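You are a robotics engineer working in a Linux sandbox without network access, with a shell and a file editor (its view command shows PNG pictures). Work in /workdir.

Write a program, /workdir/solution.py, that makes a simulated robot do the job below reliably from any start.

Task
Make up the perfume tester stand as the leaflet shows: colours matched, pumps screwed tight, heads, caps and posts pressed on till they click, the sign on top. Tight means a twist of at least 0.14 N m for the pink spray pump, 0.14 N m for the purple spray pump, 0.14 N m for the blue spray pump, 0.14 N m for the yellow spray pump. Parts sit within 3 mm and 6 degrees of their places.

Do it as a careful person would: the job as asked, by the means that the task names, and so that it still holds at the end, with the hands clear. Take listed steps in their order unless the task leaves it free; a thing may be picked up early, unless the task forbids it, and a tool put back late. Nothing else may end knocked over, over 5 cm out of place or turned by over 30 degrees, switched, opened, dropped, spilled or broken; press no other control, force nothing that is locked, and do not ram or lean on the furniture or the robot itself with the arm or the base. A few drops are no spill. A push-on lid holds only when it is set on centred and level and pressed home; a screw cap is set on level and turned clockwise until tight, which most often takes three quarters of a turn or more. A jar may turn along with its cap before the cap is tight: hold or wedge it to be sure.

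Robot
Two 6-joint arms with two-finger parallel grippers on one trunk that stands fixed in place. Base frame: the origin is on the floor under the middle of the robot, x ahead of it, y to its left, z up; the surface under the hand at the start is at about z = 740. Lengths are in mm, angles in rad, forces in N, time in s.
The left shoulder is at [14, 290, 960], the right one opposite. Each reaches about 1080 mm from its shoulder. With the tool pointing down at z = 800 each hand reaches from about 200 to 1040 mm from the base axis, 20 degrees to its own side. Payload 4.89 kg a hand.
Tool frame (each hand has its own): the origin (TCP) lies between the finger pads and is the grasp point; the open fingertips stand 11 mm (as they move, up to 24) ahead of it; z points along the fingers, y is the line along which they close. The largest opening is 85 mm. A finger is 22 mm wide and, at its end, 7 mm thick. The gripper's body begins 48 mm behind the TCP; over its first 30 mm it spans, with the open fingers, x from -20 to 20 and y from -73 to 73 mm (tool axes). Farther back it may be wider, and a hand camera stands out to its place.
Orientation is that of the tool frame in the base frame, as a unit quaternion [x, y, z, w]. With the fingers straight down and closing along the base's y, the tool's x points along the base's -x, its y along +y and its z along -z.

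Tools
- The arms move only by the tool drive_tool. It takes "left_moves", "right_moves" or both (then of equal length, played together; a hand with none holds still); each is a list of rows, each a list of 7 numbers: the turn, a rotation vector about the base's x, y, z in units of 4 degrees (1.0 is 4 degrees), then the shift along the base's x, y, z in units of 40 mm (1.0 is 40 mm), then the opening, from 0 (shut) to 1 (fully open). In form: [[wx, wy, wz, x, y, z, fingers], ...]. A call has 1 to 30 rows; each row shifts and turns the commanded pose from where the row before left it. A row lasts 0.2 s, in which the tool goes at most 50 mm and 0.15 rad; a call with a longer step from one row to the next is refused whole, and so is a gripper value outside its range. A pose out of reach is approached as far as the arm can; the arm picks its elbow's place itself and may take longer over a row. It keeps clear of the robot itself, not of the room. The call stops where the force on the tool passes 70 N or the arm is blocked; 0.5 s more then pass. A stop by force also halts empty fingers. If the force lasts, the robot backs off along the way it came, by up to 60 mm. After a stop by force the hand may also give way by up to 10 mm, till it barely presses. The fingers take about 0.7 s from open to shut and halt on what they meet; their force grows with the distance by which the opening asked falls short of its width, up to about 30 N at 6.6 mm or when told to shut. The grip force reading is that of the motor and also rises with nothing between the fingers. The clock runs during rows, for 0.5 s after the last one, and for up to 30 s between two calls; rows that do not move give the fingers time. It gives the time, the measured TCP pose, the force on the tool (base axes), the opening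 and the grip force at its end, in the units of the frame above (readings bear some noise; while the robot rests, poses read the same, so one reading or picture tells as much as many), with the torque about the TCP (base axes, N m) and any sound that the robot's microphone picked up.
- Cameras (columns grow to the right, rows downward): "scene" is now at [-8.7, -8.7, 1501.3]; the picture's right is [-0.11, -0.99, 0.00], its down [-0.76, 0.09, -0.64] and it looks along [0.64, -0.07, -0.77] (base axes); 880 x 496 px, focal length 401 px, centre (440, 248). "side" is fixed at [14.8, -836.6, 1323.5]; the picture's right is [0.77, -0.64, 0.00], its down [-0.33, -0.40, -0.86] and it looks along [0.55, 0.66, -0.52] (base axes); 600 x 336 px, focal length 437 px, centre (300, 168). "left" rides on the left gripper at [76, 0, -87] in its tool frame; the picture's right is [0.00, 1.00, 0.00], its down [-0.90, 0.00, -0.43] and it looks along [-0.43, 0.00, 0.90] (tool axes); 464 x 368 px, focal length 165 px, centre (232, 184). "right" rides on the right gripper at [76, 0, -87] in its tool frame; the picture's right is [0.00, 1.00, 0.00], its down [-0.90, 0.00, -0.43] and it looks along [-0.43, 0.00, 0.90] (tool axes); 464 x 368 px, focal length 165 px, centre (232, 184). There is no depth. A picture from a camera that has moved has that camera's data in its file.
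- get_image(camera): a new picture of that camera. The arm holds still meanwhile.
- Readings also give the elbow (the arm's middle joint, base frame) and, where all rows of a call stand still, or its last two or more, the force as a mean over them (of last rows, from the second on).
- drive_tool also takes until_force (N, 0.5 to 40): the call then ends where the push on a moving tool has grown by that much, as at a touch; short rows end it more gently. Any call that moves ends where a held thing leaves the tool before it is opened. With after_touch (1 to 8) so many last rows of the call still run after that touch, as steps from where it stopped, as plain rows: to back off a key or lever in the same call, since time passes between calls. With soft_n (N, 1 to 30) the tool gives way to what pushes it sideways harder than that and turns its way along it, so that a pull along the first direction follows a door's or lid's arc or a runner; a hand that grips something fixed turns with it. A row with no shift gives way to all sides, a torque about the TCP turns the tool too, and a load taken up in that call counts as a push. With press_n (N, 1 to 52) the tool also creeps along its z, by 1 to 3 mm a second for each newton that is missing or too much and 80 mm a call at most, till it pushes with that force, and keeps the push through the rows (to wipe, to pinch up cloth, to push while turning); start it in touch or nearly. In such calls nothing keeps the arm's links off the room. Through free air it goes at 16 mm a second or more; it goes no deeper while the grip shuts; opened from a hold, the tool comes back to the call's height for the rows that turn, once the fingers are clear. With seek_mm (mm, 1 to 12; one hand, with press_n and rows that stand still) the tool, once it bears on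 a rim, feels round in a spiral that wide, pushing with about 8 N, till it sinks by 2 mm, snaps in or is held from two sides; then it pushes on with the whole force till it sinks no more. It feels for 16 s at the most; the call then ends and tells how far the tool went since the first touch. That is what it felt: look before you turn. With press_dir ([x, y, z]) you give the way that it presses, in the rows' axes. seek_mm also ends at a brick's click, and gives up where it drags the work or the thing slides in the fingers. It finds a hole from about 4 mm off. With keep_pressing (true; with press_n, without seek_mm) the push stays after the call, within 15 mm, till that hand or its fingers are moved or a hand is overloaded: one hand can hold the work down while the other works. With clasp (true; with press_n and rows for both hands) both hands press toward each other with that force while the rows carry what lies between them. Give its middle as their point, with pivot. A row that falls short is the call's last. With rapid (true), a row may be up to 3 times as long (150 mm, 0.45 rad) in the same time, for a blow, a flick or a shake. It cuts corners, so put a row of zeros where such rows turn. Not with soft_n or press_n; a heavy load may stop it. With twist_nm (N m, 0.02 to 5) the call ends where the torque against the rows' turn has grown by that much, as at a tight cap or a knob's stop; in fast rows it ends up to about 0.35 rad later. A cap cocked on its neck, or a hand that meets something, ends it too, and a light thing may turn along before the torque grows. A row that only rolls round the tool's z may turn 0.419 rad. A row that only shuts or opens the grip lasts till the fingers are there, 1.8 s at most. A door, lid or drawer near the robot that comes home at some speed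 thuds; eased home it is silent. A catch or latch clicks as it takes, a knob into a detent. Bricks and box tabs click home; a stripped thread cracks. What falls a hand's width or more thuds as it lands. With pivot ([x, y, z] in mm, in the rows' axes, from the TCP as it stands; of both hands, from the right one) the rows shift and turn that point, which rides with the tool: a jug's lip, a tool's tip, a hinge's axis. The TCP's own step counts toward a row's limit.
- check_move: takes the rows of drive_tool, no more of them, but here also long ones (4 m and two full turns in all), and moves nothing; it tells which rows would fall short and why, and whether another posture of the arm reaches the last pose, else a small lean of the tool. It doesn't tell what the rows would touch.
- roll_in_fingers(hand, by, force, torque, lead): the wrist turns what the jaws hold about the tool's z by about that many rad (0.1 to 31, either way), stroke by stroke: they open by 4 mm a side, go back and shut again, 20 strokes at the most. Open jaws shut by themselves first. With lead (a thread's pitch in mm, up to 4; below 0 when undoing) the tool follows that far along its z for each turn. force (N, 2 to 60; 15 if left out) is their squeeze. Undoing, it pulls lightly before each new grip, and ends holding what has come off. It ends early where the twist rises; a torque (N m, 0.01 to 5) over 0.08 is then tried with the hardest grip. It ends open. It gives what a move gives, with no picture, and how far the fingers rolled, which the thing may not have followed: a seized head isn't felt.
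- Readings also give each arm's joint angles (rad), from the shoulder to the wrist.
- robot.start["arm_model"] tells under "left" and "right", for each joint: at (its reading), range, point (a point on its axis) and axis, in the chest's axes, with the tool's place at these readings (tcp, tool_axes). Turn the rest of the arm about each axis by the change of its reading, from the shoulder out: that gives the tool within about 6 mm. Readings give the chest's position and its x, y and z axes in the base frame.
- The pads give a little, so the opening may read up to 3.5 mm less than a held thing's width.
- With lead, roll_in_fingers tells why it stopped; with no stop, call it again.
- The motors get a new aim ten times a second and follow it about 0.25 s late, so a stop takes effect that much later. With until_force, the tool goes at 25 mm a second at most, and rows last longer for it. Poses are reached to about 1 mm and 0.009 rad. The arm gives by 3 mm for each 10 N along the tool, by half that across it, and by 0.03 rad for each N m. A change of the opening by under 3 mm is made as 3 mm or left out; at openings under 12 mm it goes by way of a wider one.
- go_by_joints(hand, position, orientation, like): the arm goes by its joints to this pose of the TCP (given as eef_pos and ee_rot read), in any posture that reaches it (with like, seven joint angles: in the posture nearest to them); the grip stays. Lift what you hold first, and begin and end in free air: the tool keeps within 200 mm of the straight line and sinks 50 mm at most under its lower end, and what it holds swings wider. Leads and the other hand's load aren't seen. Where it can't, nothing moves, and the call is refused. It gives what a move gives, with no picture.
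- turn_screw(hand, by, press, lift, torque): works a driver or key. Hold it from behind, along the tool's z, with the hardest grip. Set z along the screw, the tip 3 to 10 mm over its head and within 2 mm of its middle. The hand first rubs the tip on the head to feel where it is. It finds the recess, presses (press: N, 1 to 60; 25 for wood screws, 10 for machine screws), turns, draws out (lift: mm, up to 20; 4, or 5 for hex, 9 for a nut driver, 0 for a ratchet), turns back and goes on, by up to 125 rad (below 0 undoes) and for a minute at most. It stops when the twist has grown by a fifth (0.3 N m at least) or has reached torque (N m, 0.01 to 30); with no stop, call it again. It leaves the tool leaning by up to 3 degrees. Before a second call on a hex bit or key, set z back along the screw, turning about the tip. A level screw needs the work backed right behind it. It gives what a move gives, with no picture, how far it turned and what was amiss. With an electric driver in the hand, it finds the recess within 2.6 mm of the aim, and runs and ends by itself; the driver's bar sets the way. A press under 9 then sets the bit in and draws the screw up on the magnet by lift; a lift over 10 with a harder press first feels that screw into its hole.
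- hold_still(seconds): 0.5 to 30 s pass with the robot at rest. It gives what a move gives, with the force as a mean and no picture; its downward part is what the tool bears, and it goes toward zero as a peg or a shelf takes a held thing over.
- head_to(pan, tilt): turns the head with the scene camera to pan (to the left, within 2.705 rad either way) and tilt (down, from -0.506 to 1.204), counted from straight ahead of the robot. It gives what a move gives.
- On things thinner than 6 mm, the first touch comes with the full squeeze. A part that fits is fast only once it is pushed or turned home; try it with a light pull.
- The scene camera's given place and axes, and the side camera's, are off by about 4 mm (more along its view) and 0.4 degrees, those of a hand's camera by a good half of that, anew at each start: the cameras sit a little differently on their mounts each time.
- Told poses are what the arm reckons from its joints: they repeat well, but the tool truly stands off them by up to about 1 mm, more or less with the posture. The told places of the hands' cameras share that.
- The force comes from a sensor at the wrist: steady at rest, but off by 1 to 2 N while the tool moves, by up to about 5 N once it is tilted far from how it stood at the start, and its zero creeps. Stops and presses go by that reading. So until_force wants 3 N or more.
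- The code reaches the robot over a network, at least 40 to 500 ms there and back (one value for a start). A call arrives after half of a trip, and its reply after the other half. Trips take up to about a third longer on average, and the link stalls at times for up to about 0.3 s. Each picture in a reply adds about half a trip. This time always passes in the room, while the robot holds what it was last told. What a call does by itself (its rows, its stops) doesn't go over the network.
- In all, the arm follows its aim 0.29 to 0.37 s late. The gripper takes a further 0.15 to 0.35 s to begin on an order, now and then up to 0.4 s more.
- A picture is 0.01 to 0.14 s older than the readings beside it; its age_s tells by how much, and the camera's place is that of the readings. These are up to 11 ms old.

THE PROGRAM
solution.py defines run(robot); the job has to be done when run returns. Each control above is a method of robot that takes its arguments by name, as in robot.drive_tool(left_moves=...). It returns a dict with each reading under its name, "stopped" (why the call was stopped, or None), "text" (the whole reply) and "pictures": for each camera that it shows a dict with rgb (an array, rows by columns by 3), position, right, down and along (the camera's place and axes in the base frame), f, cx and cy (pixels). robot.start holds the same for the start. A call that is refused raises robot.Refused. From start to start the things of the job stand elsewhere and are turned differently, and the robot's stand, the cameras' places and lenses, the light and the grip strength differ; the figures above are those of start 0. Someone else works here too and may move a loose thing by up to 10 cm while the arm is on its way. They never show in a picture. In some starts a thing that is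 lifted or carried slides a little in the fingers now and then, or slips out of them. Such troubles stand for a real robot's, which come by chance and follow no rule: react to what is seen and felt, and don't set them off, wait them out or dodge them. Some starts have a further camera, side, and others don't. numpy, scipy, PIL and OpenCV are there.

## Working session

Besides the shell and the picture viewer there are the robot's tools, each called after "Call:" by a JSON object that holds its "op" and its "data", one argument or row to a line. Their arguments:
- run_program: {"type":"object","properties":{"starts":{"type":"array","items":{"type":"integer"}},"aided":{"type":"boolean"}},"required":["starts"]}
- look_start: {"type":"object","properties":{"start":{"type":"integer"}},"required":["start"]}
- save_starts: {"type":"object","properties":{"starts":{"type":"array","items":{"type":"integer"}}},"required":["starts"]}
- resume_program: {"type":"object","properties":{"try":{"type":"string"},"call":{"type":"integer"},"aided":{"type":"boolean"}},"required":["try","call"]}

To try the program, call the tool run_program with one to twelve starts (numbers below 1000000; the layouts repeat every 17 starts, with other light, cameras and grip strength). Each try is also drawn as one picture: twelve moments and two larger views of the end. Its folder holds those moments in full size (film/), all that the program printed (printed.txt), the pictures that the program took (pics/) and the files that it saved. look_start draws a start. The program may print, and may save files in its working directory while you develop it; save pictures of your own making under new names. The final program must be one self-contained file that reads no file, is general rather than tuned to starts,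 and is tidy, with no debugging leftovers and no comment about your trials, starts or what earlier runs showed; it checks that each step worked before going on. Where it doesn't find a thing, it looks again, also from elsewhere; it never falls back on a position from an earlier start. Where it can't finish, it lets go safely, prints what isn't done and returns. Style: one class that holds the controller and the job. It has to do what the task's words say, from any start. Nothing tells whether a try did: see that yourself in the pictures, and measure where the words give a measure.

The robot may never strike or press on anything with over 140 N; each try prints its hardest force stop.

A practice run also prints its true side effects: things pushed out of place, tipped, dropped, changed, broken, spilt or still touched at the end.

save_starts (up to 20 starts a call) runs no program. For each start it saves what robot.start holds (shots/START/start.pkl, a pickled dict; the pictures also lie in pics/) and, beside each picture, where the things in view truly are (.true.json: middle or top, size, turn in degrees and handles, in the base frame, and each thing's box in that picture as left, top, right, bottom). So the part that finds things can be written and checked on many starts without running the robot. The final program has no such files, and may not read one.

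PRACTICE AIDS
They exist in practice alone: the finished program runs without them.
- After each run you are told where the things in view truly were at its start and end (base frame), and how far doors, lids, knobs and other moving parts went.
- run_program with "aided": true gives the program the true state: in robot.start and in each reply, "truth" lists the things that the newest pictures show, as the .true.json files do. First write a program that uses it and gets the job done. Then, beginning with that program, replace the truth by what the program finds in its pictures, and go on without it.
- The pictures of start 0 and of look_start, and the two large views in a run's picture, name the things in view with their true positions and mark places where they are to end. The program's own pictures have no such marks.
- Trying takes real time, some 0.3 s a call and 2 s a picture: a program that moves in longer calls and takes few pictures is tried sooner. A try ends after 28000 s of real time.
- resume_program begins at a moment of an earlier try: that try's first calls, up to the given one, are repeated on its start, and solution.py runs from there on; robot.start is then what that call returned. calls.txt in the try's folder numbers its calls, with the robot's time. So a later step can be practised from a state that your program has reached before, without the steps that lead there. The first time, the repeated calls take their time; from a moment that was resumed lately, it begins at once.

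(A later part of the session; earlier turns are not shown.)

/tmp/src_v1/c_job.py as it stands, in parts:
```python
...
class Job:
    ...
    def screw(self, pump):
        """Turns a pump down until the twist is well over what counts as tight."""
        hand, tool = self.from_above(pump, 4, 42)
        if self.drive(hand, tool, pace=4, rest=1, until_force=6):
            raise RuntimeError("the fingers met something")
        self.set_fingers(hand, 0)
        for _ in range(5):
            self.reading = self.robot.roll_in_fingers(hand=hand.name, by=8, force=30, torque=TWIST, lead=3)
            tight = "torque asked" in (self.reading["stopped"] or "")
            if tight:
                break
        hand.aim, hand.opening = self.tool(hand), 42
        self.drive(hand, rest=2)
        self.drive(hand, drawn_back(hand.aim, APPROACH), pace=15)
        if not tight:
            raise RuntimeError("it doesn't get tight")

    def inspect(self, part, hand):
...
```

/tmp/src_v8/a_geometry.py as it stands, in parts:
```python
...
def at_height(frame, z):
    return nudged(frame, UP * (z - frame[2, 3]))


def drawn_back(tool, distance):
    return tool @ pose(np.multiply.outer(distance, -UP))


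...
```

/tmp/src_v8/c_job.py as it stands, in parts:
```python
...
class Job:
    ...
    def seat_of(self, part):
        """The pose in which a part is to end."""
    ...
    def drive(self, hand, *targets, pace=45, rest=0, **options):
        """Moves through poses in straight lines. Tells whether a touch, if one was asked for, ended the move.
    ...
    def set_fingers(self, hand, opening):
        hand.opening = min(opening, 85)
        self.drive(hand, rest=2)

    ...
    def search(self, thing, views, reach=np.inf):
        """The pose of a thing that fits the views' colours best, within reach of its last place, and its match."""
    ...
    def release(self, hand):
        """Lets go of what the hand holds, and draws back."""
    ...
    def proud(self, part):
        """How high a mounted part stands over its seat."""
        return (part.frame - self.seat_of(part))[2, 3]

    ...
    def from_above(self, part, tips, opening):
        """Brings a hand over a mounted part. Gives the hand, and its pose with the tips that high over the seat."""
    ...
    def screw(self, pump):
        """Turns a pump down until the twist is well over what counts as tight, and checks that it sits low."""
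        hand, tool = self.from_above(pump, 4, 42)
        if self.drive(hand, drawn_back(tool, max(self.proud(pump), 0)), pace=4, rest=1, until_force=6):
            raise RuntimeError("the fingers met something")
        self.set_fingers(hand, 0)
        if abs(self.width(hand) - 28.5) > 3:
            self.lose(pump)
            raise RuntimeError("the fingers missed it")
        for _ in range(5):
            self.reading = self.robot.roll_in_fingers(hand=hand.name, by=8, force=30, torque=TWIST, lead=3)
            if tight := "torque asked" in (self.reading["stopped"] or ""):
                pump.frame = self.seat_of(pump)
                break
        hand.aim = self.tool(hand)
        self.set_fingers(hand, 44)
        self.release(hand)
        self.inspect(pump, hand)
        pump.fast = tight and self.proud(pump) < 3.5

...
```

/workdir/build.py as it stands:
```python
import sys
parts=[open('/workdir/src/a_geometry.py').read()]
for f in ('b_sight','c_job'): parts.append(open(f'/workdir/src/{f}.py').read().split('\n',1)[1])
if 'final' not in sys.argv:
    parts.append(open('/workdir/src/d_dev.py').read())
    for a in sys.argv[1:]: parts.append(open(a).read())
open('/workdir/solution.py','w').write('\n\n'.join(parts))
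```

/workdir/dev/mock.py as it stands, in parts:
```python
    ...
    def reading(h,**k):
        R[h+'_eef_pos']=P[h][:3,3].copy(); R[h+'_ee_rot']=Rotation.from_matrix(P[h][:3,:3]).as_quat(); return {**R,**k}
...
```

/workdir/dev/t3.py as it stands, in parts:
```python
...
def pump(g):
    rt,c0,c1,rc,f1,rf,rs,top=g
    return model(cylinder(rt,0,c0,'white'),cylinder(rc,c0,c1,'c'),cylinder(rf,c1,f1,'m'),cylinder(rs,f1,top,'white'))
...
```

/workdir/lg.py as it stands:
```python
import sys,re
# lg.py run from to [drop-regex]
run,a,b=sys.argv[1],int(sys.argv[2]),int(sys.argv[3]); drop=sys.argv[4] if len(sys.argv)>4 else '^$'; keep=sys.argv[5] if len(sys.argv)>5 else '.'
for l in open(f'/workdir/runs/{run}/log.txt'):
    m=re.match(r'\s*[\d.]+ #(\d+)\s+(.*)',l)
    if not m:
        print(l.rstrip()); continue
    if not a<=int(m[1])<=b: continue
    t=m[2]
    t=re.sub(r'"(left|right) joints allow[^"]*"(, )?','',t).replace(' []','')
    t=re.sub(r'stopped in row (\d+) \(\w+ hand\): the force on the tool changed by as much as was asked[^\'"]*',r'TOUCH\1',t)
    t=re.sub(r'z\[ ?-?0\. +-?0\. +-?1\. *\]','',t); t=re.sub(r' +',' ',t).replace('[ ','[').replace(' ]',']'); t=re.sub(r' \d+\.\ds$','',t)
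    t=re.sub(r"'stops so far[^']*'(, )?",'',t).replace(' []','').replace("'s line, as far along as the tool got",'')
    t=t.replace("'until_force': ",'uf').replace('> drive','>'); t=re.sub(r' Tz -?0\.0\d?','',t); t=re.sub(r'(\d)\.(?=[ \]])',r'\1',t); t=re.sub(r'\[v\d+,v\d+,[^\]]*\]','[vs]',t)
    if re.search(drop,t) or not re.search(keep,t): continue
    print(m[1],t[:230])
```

```bash
cd /workdir && python lg.py 026_start205 541 554 'best_fit|measure|search|look'; echo; python lg.py 026_start205 585 599 'best_fit|measure|search|look'; echo; python lg.py 026_start205 630 643 'best_fit|measure|search|look'; echo; python lg.py 026_start205 669 690 'best_fit|measure|search|look'
```

```text
541 check_ends yellow cap right -> True
542 > r 28 [529.7, -167.8, 837.3] F [1.0, 0.7, 0.5] w 34.8 0.1
543 sight yellow cap right -> True
544 > r 2 {uf5} [526.2, -173.5, 830.7] F [0.2, 0.1, 0.4] w 34.8 0.1
545 > r 14 {uf5} [524.1, -216.5, 787.2] F [0.2, 0.3, 0.1] w 34.8 0.1
546 sight yellow cap right -> True
547 > r 2 {uf5} [522.8, -219.6, 784.3] F [-0.1, 0.7, 0.7] w 34.8 0.1
548 > r 5 {uf5} [522.3, -232.9, 769.9] F [-0.2, 0.4, 0.2] w 34.8 0.1
549 > r 4 {uf5} [522.3, -237.2, 766.6] F [0.0, 0.9, 0.1] w 34.8 0.0
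550 > r 2 [522.4, -237.2, 766.7] F [0.6, 0.8, 0.7] w 26.7 35.9
552 > r 3 [522.2, -237.1, 796.4] F [0.0, 0.7, -0.4] w 26.7 36.0
552 insert right [596.34 -60.44 838.7]y0.3
553 recover 
554 > r 3 [548.2, -161.8, 809.6] F [-0.2, -0.6, -0.6] w 0.0 29.3
554 lose yellow cap
554 release right

585 check_ends yellow cap right -> True
586 > r 30 [528.5, -355.8, 814.0] F [-1.4, -1.6, 0.9] Tz -0.31 w 35.7 0.1
587 > r 2 [526.5, -354.7, 814.3] F [-1.8, -2.0, 1.0] Tz -0.38 w 35.7 0.1
588 sight yellow cap right -> True
589 > r 2 {uf5} [522.5, -347.3, 809.6] F [-2.1, -2.1, 0.9] Tz -0.42 w 35.7 0.0
590 > r 13 {uf5} [507.6, -297.8, 779.7] F [-1.2, -2.3, 1.1] Tz -0.32 w 35.7 0.0
591 sight yellow cap right -> True
592 > r 2 {uf5} [505.3, -294.8, 776.4] F [-1.5, -1.9, 0.5] Tz -0.33 w 35.7 0.0
593 > r 6 {uf5} [500.5, -278.4, 767.4] F [-2.0, -2.1, 0.8] Tz -0.42 w 35.7 0.1
594 > r 4 {uf5} [499.2, -273.9, 764.3] F [-1.3, -1.9, 0.0] Tz -0.3 w 35.7 0.1
595 > r 2 [499.2, -273.9, 764.3] F [-1.4, -1.8, 0.1] Tz -0.31 w 26.4 35.7
597 > r 3 [498.4, -274.0, 794.0] F [-2.0, -1.6, 0.2] Tz -0.39 w 26.4 36.1
597 insert right [596.52 -60.84 838.7]y0.0
598 recover 
599 > r 3 [572.6, -115.4, 926.7] F [-0.9, -1.2, -0.5] w 0.0 28.9
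599 lose yellow cap
599 release right

630 check_ends yellow cap right -> True
631 > r 28 [518.7, -245.3, 837.2] F [-1.8, -0.5, 1.1] Tz -0.21 w 35.7 0.0
632 sight yellow cap right -> True
633 > r 3 {uf5} [512.5, -241.8, 830.6] F [-1.5, -1.1, 1.1] Tz -0.25 w 35.7 0.0
634 > r 14 {uf5} [474.5, -222.2, 787.2] F [-1.8, -0.1, 1.4] Tz -0.18 w 35.7 0.1
635 sight yellow cap right -> True
636 > r 2 {uf5} [471.4, -221.3, 784.2] F [-1.1, -0.8, 1.5] Tz -0.22 w 35.7 0.1
637 > r 6 {uf5} [458.5, -215.0, 769.7] F [-1.7, -0.4, 0.9] Tz -0.2 w 35.7 0.1
638 > r 4 {uf5} [454.7, -214.1, 766.6] F [-0.9, -0.7, 0.8] Tz -0.18 w 35.7 0.1
639 > r 2 [454.7, -214.1, 766.6] F [-0.5, -0.9, 0.7] Tz -0.18 w 26.4 36.4
641 > r 3 [455.2, -214.0, 797.0] F [-1.4, -0.9, 0.7] Tz -0.25 w 26.4 35.7
641 insert right [596.42 -60.59 838.7]y135.2
642 recover 
643 > r 3 [554.9, -154.3, 838.6] F [-1.9, -0.5, 0.4] Tz -0.26 w 0.0 29.0
643 lose yellow cap
643 release right

669 check_ends yellow cap right -> True
670 > r 28 [486.1, -141.9, 837.1] F [0.9, 0.7, 0.2] w 35.7 0.0
671 sight yellow cap right -> True
672 > r 2 {uf5} [486.5, -148.3, 829.7] F [-0.1, 1.1, 0.2] w 35.7 0.0
673 > r 13 {uf5} [484.7, -190.3, 788.4] F [-0.1, 0.9, 0.3] w 35.7 0.1
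674 sight yellow cap right -> True
675 > r 3 {uf5} [483.7, -193.7, 784.1] F [0.2, 1.1, 0.0] w 35.7 0.1
676 > r 6 {uf5} [482.8, -208.5, 770.2] F [-0.3, -0.1, -0.3] w 35.7 0.2
677 > r 4 {uf5} [483.0, -211.6, 766.8] F [0.2, 0.9, 0.0] w 35.7 0.0
678 > r 2 [483.0, -211.6, 767.1] F [0.2, 0.1, 0.3] w 26.4 35.3
680 > r 3 [482.7, -211.6, 796.9] F [0.3, 1.3, 0.0] w 26.4 35.8
680 insert right [596.32 -60.99 838.7]y60.1
681 > r 25 [590.2, -73.7, 930.8] F [-1.0, -2.0, -0.6] w 26.4 36.1
682 below yellow pump sup 0.71
682 sight_seat yellow cap [0.56 0.49 0]
683 > r 2 [590.1, -72.6, 921.2] F [-1.3, -1.8, 0.1] w 26.4 36.1
684 below yellow pump sup 0.68
684 sight_seat yellow cap [0.71 0.59 0]
685 > r 3 {uf4} [591.4, -72.6, 917.1] F [-0.3, -1.7, 0.8] w 26.4 35.5
686 > r 9 {uf4} [590.4, -71.7, 884.7] F [-0.9, -2.8, -0.3] w 26.4 36.4
687 > r 11 {uf4} [590.3, -72.0, 882.6] F [-0.7, -1.8, 0.5] w 26.4 35.7 ["TOUCH5"]
687 lower right [596.61 -60.09 838.7]y60.1 -> 6.08
688 > r 1 [590.3, -71.9, 889.3] F [-0.8, -2.4, -0.8] w 26.4 35.9
689 > r 3 {uf4} [589.3, -72.7, 886.0] F [-0.9, -1.4, -0.2] w 26.4 35.8
690 > r 11 {uf4} [589.2, -73.0, 878.3] F [-1.0, -2.4, 0.9] w 26.4 35.7 ["TOUCH9"]
690 lower right [596.01 -61.13 838.7]y60.1 -> 1.79
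```

```bash
cd /workdir && cat > /tmp/slips.py <<'E'
import glob,re,collections
C=collections.defaultdict(lambda:[0,0])
for f in sorted(glob.glob('runs/02[0-46]_*/log.txt')):
    cur=None; n=0; ev=[]
    for l in open(f):
        m=re.search(r' fetch plan\((\w+) (\w+) \w+ (RELAY )?cost=\S+ w=(\S+) lean=(\S+)',l)
        if m: plan=(m[2],abs(int(m[5]))>0,m[1]); cur=None
        if re.search(r'\d +(insert|set_down) ',l) and cur is None: cur=plan; C[cur[:2]][0]+=1; n+=1
        if '> drive' in l and 'held thing left' in l and cur: C[cur[:2]][1]+=1; ev.append(f'{n}:{cur[2]} {cur[0]}')
    if ev: print(f.split('/')[1],n,ev)
for k,v in sorted(C.items()): print(k,v)
E
python /tmp/slips.py
```

```text
020_start127 32 ['23:blue head', '32:purple head']
022_start174 7 ['3:the post']
022_start177 6 ['2:the post']
022_start180 5 ['1:the post']
026_start200 22 ['16:purple cap']
026_start205 24 ['16:yellow cap', '18:yellow cap', '19:yellow cap', '20:yellow cap']
026_start207 24 ['3:yellow bottle', '20:yellow cap']
026_start210 21 ['2:blue bottle']
026_start211 22 ['10:blue pump']
('bottle', False) [101, 2]
('bottle', True) [14, 0]
('cap', False) [85, 3]
('cap', True) [50, 3]
('head', False) [97, 0]
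('head', True) [92, 2]
('post', False) [34, 2]
('post', True) [16, 1]
('pump', True) [134, 1]
('sign', False) [16, 0]
('sign', True) [4, 0]
```

```bash
cd /workdir && python lg.py 026_start208 148 170 'search|measure'; echo; for f in runs/026_*/log.txt; do python - $f <<'E'
import sys,re
out=[];cur=None
for l in open(sys.argv[1]):
    if re.search(r'\d +screw ',l): cur=dict(h=[],rad=0,z=None); out.append(cur)
    elif re.search(r'\d +advance ',l): cur=None
    if cur is None: continue
    m=re.search(r'inspect \w+ pump (\w+) h (\S+)',l)
    if m: cur['h'].append(m[1][0]+m[2])
    m=re.search(r'roll_.*?\} \[\S+ \S+ (\S+)\].*fingers rolled: ([\d.]+)',l)
    if m: cur['rad']+=float(m[2]); cur['z']=m[1]
print(sys.argv[1][9:17],' | '.join(f"{' '.join(c['h'])} {c['rad']:.1f} z{c['z']}" for c in out))
E
done
```

```text
148 > r 3 [435.8, -17.5, 797.0] F [1.7, -0.5, -1.2] Tz -0.12 w 28.8 38.2
148 insert right [560.57 -118.1 820]y-1.7
149 > r 23 [546.6, -118.7, 935.3] F [-2.5, -1.2, 1.0] Tz 0.17 w 28.8 37.4
150 look 49
150 best_fit blue pump [v49] sup 0.83 col 0.03 d[0.03 -0.1 -0.01] r[0.08 -0 -0]
150 best_fit the stand [v49] sup 0.75 col 0.39 d[-1.04 0.03 -0] r[-0 0 -0.14]
150 below blue bottle sup 0.93
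150 sight_seat blue pump [-0.72 0.51 -0]
151 > r 2 [545.7, -117.4, 926.1] F [-2.4, -1.2, 0.8] Tz 0.18 w 28.8 37.6
152 look 50
152 best_fit blue pump [v50] sup 0.85 col 0.06 d[0.03 -0.06 0.03] r[0.06 0 -0]
152 best_fit the stand [v50] sup 0.88 col 0.43 d[-0.33 -0.1 -0] r[0 -0 -0.13]
152 below blue bottle sup 0.94
152 sight_seat blue pump [-0.31 0.52 -0]
153 > r 2 {uf4} [545.1, -117.2, 922.2] F [-2.5, -1.2, 1.0] Tz 0.19 w 28.8 38.1
154 > r 17 {uf4} [544.8, -117.4, 861.1] F [-2.7, -1.0, 1.3] Tz 0.15 w 28.8 38.2
155 > r 9 {uf4} [544.9, -117.5, 855.0] F [-2.3, -1.1, 2.3] Tz 0.18 w 28.8 37.9 ["TOUCH9"]
155 lower right [558.74 -117.53 820]y-1.9 -> 8.97
155 release right
156 > r 2 [544.9, -117.5, 855.0] F [-2.7, -1.1, 1.5] Tz 0.18 w 37.6 0.1
157 > r 5 [506.2, -116.8, 877.2] F [-2.6, -1.0, 1.2] Tz 0.15 w 37.6 0.0
157 screw blue pump
157 from_above blue pump 4 42
158 > r 12 [559.4, -118.0, 902.1] F [-0.5, -0.4, -0.7] w 41.6 0.1
159 look 51
159 best_fit the stand [v51] sup 0.91 col 0.68 d[0.12 -0.24 0] r[-0 0 -0.09]
159 below blue bottle sup 0.98
159 sight_seat blue pump [0.23 0.56 0]
159 best_fit blue pump [v51] sup 0.76 col 0.02 d[0.99 -0.3 4.81] r[0 0 -0.01]
159 inspect blue pump True h 4.81
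160 > r 4 [559.5, -118.1, 881.2] F [-0.2, -0.2, -0.6] w 41.6 0.1
161 > r 9 {uf6} [559.7, -118.2, 850.3] F [-0.3, -0.4, -0.4] w 41.6 0.0
162 > r 2 [559.8, -118.1, 850.4] F [0.0, -0.3, -0.4] w 28.4 38.1
163 > roll_ r 0 {'by': 8, 'force': 30, 'torque': 0.2, 'lead': 3} [560.2, -119.0, 846.9] F [0.0, -0.3, -0.7] w 43.2 0.0 ['fingers rolled: 7.994', 'strokes: 4']
164 > roll_ r 0 {'by': 8, 'force': 30, 'torque': 0.2, 'lead': 3} [560.8, -118.8, 843.6] F [-0.1, -0.6, -1.0] w 42.0 0.1 ['fingers rolled: 7.994', 'strokes: 4']
165 > roll_ r 0 {'by': 8, 'force': 30, 'torque': 0.2, 'lead': 3} [560.6, -119.3, 843.5] F [0.0, -0.3, -0.8] w 42.0 0.1 ['fingers rolled: 0.209', 'strokes: 2', 'stopped: the twist at the wrist rose to the torque asked for']
166 > r 2 [560.6, -119.3, 843.5] F [0.1, -0.2, -1.0] w 45.2 0.1
166 release right
167 > r 5 [560.7, -119.4, 888.5] F [0.0, -0.4, -0.9] w 45.2 0.0
168 look 52
168 best_fit the stand [v52] sup 0.95 col 0.76 d[0.13 0.24 -0] r[-0 0 -0.01]
168 below blue bottle sup 0.91
168 sight_seat blue pump [0.5 -0.06 0]
168 best_fit blue pump [v52] sup 0.76 col 0.20 d[-0.07 0.49 1.04] r[-0 -0 0]
168 inspect blue pump True h 1.04
168 advance pink pump plan(pink pump right cost=6.2 w=29.4 lean=-60 at=[720.99 -532.5 767.58]z[-0.44 -0.25 -0.87]y29.4)
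168 fetch plan(pink pump right cost=6.2 w=29.4 lean=-60 at=[720.99 -532.5 767.58]z[-0.44 -0.25 -0.87]y29.4)
169 > r 19 [764.9, -507.5, 853.6] F [1.4, -0.4, -1.1] w 37.2 0.1
170 look 53
170 best_fit pink pump [v53] sup 0.84 col 0.79 d[0.48 -0.06 0] r[0 -0 -0.9]
170 sight pink pump right -> True

start200 F10.50 T4.41 18.3 z850.0 | T1.90 T4.24 0.1 z848.0 | T0.38 T0.22 0.0 z847.0 | F10.50 T1.19 18.2 z850.2 | T11.14 T-0.23 18.3 z850.1 | T6.31 T0.02 18.7 z846.5
start201 T6.44 T-0.42 18.5 z845.3 | T5.98 T-0.31 18.9 z846.6 | T9.82 T-0.04 18.5 z850.6 | T10.49 T-0.22 18.9 z850.6
start202 T6.22 T-0.44 18.7 z846.1 | T6.07 T-0.48 18.7 z846.9 | T6.12 T-0.99 18.7 z846.6 | T6.06 T-0.20 18.7 z845.6
start203 T6.80 T-0.67 18.5 z844.3 | T8.64 T-0.33 18.7 z848.0 | T10.81 T-0.73 18.4 z849.6 | T6.42 T-0.39 18.8 z846.7
start204 T10.43 T-0.94 18.7 z849.6 | T9.39 T-0.89 18.6 z847.1 | T5.98 T-0.90 18.7 z845.4 | T6.06 T1.34 18.8 z844.0
start205 T8.50 T0.77 18.3 z847.0 | T7.36 T-0.45 18.2 z845.6 | T8.93 T-0.14 18.4 z848.4 | T6.40 T-0.34 17.9 z847.1
start206 T7.69 T0.82 18.6 z846.4 | T7.59 T-0.34 18.8 z846.2 | T5.94 T-0.24 18.7 z846.1 | T8.69 T-0.41 18.9 z846.6
start207 T8.46 T1.61 18.7 z847.9 | T5.94 T-0.59 18.9 z846.8 | T4.67 T-0.46 18.8 z845.9 | T7.18 T0.47 18.8 z849.0
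start208 T4.81 T1.04 16.2 z843.5 | T8.03 T-0.63 18.9 z847.8 | T6.46 T-0.50 18.6 z845.5 | T7.44 T-0.51 18.7 z845.3
start209 T7.08 T-0.38 18.8 z845.8 | T6.32 T-0.09 18.7 z844.7 | F10.50 T-0.58 18.5 z849.8 | T8.13 T-0.05 18.5 z848.4
start210 T8.63 T0.43 18.9 z847.9 | T6.16 T-0.87 18.7 z845.6 | T6.07 T0.49 18.5 z845.5 | T7.00 T-0.41 18.9 z846.5
start211 T6.44 T-0.48 18.7 z845.0 | T7.16 T-0.38 18.8 z845.8 | T6.94 T-0.40 18.7 z845.8 | T8.00 T0.71 18.2 z848.3
```

```bash
cd /workdir && ls runs | cut -d_ -f1 | uniq -c | tr '\n' ' '; echo; grep -m3 -n "roll" runs/018_*/calls.txt | head -5 | cut -c1-300; ls runs/018_* -d | head -30 | tr '\n' ' '; echo; for f in runs/01[0-7]_*/log.txt runs/02[0-3]_*/log.txt; do python - $f <<'E'
import sys,re
out=[];cur=None
for l in open(sys.argv[1]):
    if re.search(r'\d +screw ',l): cur=dict(h=[],rad=0,z=None); out.append(cur)
    elif re.search(r'\d +advance ',l): cur=None
    if cur is None: continue
    m=re.search(r'roll_.*?\} \[\S+ \S+ (\S+)\].*fingers rolled: ([\d.]+)',l)
    if m: cur['rad']+=float(m[2]); cur['z']=m[1]
odd=[c for c in out if c['z'] and not 17.7<c['rad']<19.3]
if odd: print(sys.argv[1],len(out),' | '.join(f"{c['rad']:.1f} z{c['z']}" for c in odd))
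E
done
```

```text
      1 002       1 003       2 004       1 005       1 006       8 007       2 008       1 009      12 010       1 011       1 012       4 013       4 014      12 015       1 016      12 017      12 018      12 019       4 020       4 021       5 022       4 023       6 024       1 025      12 026 
runs/018_start102/calls.txt:159:159 426.6 s roll_in_fingers
runs/018_start102/calls.txt:160:160 458.5 s roll_in_fingers
runs/018_start102/calls.txt:161:161 486.7 s roll_in_fingers
runs/018_start103/calls.txt:163:163 358.6 s roll_in_fingers
runs/018_start103/calls.txt:164:164 390.2 s roll_in_fingers
runs/018_start102 runs/018_start103 runs/018_start104 runs/018_start105 runs/018_start106 runs/018_start107 runs/018_start108 runs/018_start109 runs/018_start111 runs/018_start114 runs/018_start116 runs/018_start118 
runs/014_start15/log.txt 3 16.5 z843.9
runs/017_start50/log.txt 5 0.0 z847.5
runs/023_start188/log.txt 4 16.4 z843.8 | 16.9 z843.5
```

```bash
cd /workdir && grep -n "advance purple head\|advance.*cap" runs/026_start201/log.txt | head -3 | cut -c1-100; a=$(grep "advance purple head" runs/026_start201/log.txt | head -1 | sed 's/.*#\([0-9]*\) .*/\1/'); python lg.py 026_start201 $((a+12)) $((a+30)) 'search|measure|best_fit|look'; echo; for f in runs/026_*/log.txt; do echo -n "${f:9:8} push:"; grep -E "[0-9] +push " $f | sed 's/.*-> \(.\).*/\1/' | tr -d '\n'; echo -n " press:"; grep -E "[0-9] +press " $f | sed 's/.* press //' | tr '\n' ','; echo -n " sounds:"; grep -o "heard: [a-z ,]*" $f | sort | uniq -c | tr '\n' ' '; echo; done
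```

```text
564: 927.7 #290 advance purple head plan(purple head right cost=2.8 w=15.8 lean=-0 at=[ 677.42 -396.
718:1067.4 #371 advance pink cap plan(pink cap right cost=2.2 w=27.4 lean=-0 at=[ 702.31 -237.96  77
787:1126.1 #410 advance purple cap plan(purple cap right cost=1.6 w=27.4 lean=-0 at=[ 894.91 -451.43
302 > r 30 [574.7, -141.5, 929.3] F [-0.2, -0.8, -0.2] w 15.2 36.9
303 > r 4 [577.0, -123.2, 929.4] F [-0.3, -0.8, 0.3] w 15.2 37.3
304 below purple pump sup 0.66
304 sight_seat purple head [0.06 -0 -0]
305 > r 2 [576.4, -122.9, 919.5] F [-0.5, -0.8, 0.5] w 15.2 36.6
306 below purple pump sup 0.70
306 sight_seat purple head [0.13 0.05 -0]
307 > r 3 {uf4} [577.1, -123.2, 915.1] F [-0.3, -0.6, 0.2] w 15.2 36.8
308 > r 8 {uf4} [577.5, -123.5, 887.5] F [-0.3, -0.7, 0.5] w 15.2 36.4
309 > r 11 {uf4} [577.4, -123.5, 880.6] F [-0.7, -1.1, 0.9] w 15.2 37.2 ["TOUCH10"]
309 lower right [578.1 -124.36 848]y-79.5 -> 5.77
310 > r 3 [578.0, -123.5, 879.8] F [0.5, -1.5, 5.3] w 15.2 36.8
311 > r 3 [578.0, -124.0, 878.7] F [1.0, -2.0, 8.6] w 15.2 37.3
312 > r 3 [578.0, -123.9, 876.4] F [0.0, -2.5, 10.4] w 15.2 36.9 ['heard: snap']
313 > r 1 [577.1, -123.9, 876.1] F [0.5, -0.7, 1.0] w 15.2 36.9
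313 push right 6.77 30 -> True
313 release right
314 > r 2 [577.1, -123.8, 876.1] F [-0.1, -0.5, 0.1] w 24.2 0.0
315 > r 5 [576.8, -123.5, 921.2] F [-0.4, -0.5, -0.3] w 24.2 0.0
316 below purple pump sup 0.71
316 sight_seat purple head [0.02 -0.5 0]
316 inspect purple head True h 2.79
316 advance yellow head plan(yellow head right cost=2.9 w=15.8 lean=-0 at=[831.6 -352.68 767.35]y-1.9)
316 fetch plan(yellow head right cost=2.9 w=15.8 lean=-0 at=[831.6 -352.68 767.35]y-1.9)
317 > r 14 [831.4, -352.5, 867.0] F [-0.4, -0.5, 0.2] w 24.2 0.0
318 sight yellow head right -> True
319 > r 3 {uf5} [831.2, -353.4, 857.5] F [-0.4, -0.3, 0.4] w 24.2 0.1
320 > r 14 {uf5} [831.3, -353.3, 797.3] F [0.2, -0.7, 0.2] w 24.2 0.0

start200 push:TTFTTFTTTTTT press:blue head,purple head, sounds:     10 heard: snap 
start201 push:TTTTTTTTTT press: sounds:     10 heard: snap 
start202 push:TTTTTTTTTT press: sounds:     10 heard: snap 
start203 push:TTTTTTTTTT press: sounds:     10 heard: snap 
start204 push:TTTTTTTTTT press: sounds:     10 heard: snap 
start205 push:TTTFTTTTTTT press:pink head, sounds:     10 heard: snap       1 heard: thud 
start206 push:FTTTTTTTTTFT press:pink head,the post, sounds:     10 heard: snap 
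start207 push:FTTTFTTTTTTT press:pink head,yellow head, sounds:     10 heard: snap 
start208 push:TTTTTTTTTT press: sounds:     10 heard: snap 
start209 push:TTTTTTTTTT press: sounds:     10 heard: snap 
start210 push:TTTTTTTTTT press: sounds:     10 heard: snap 
start211 push:FTTTTTTTTTT press:pink head, sounds:     10 heard: snap 
```

```bash
cd /workdir && cat > /tmp/ed3.py <<'E'
def sub(f, a, b):
    s=open(f).read(); assert s.count(a)==1,(f,s.count(a),a); open(f,'w').write(s.replace(a,b))
J='src/c_job.py'
sub(J,'''        """Turns a pump down until the twist is well over what counts as tight, and checks that it sits low."""
        hand, tool = self.from_above(pump, 4, 42)
        if self.drive(hand, drawn_back(tool, max(self.proud(pump), 0)), pace=4, rest=1, until_force=6):
''','''        """Turns a pump down until the twist is well over what counts as tight, and checks that it sits low.

        The fingers follow the thread down, and go back up between turns lest they grip the bottle's shoulder.
        """
        hand, tool = self.from_above(pump, 10, 42)
        if self.drive(hand, tool, pace=4, rest=1, until_force=6):
''')
sub(J,'''            if tight := "torque asked" in (self.reading["stopped"] or ""):
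                pump.frame = self.seat_of(pump)
                break
        hand.aim = self.tool(hand)
        self.set_fingers(hand, 44)
        self.release(hand)
''','''            tight = "torque asked" in (self.reading["stopped"] or "")
            hand.aim = self.tool(hand)
            self.set_fingers(hand, 44)
            if tight:
                pump.frame = self.seat_of(pump)
                break
            self.drive(hand, at_height(hand.aim, tool[2, 3]), rest=1)
        self.release(hand)
''')
E
python /tmp/ed3.py && awk 'length>120{print FILENAME": "FNR}' src/[abc]*.py; python build.py && cp -r src /tmp/src_v9
```

```text
(no output)
```

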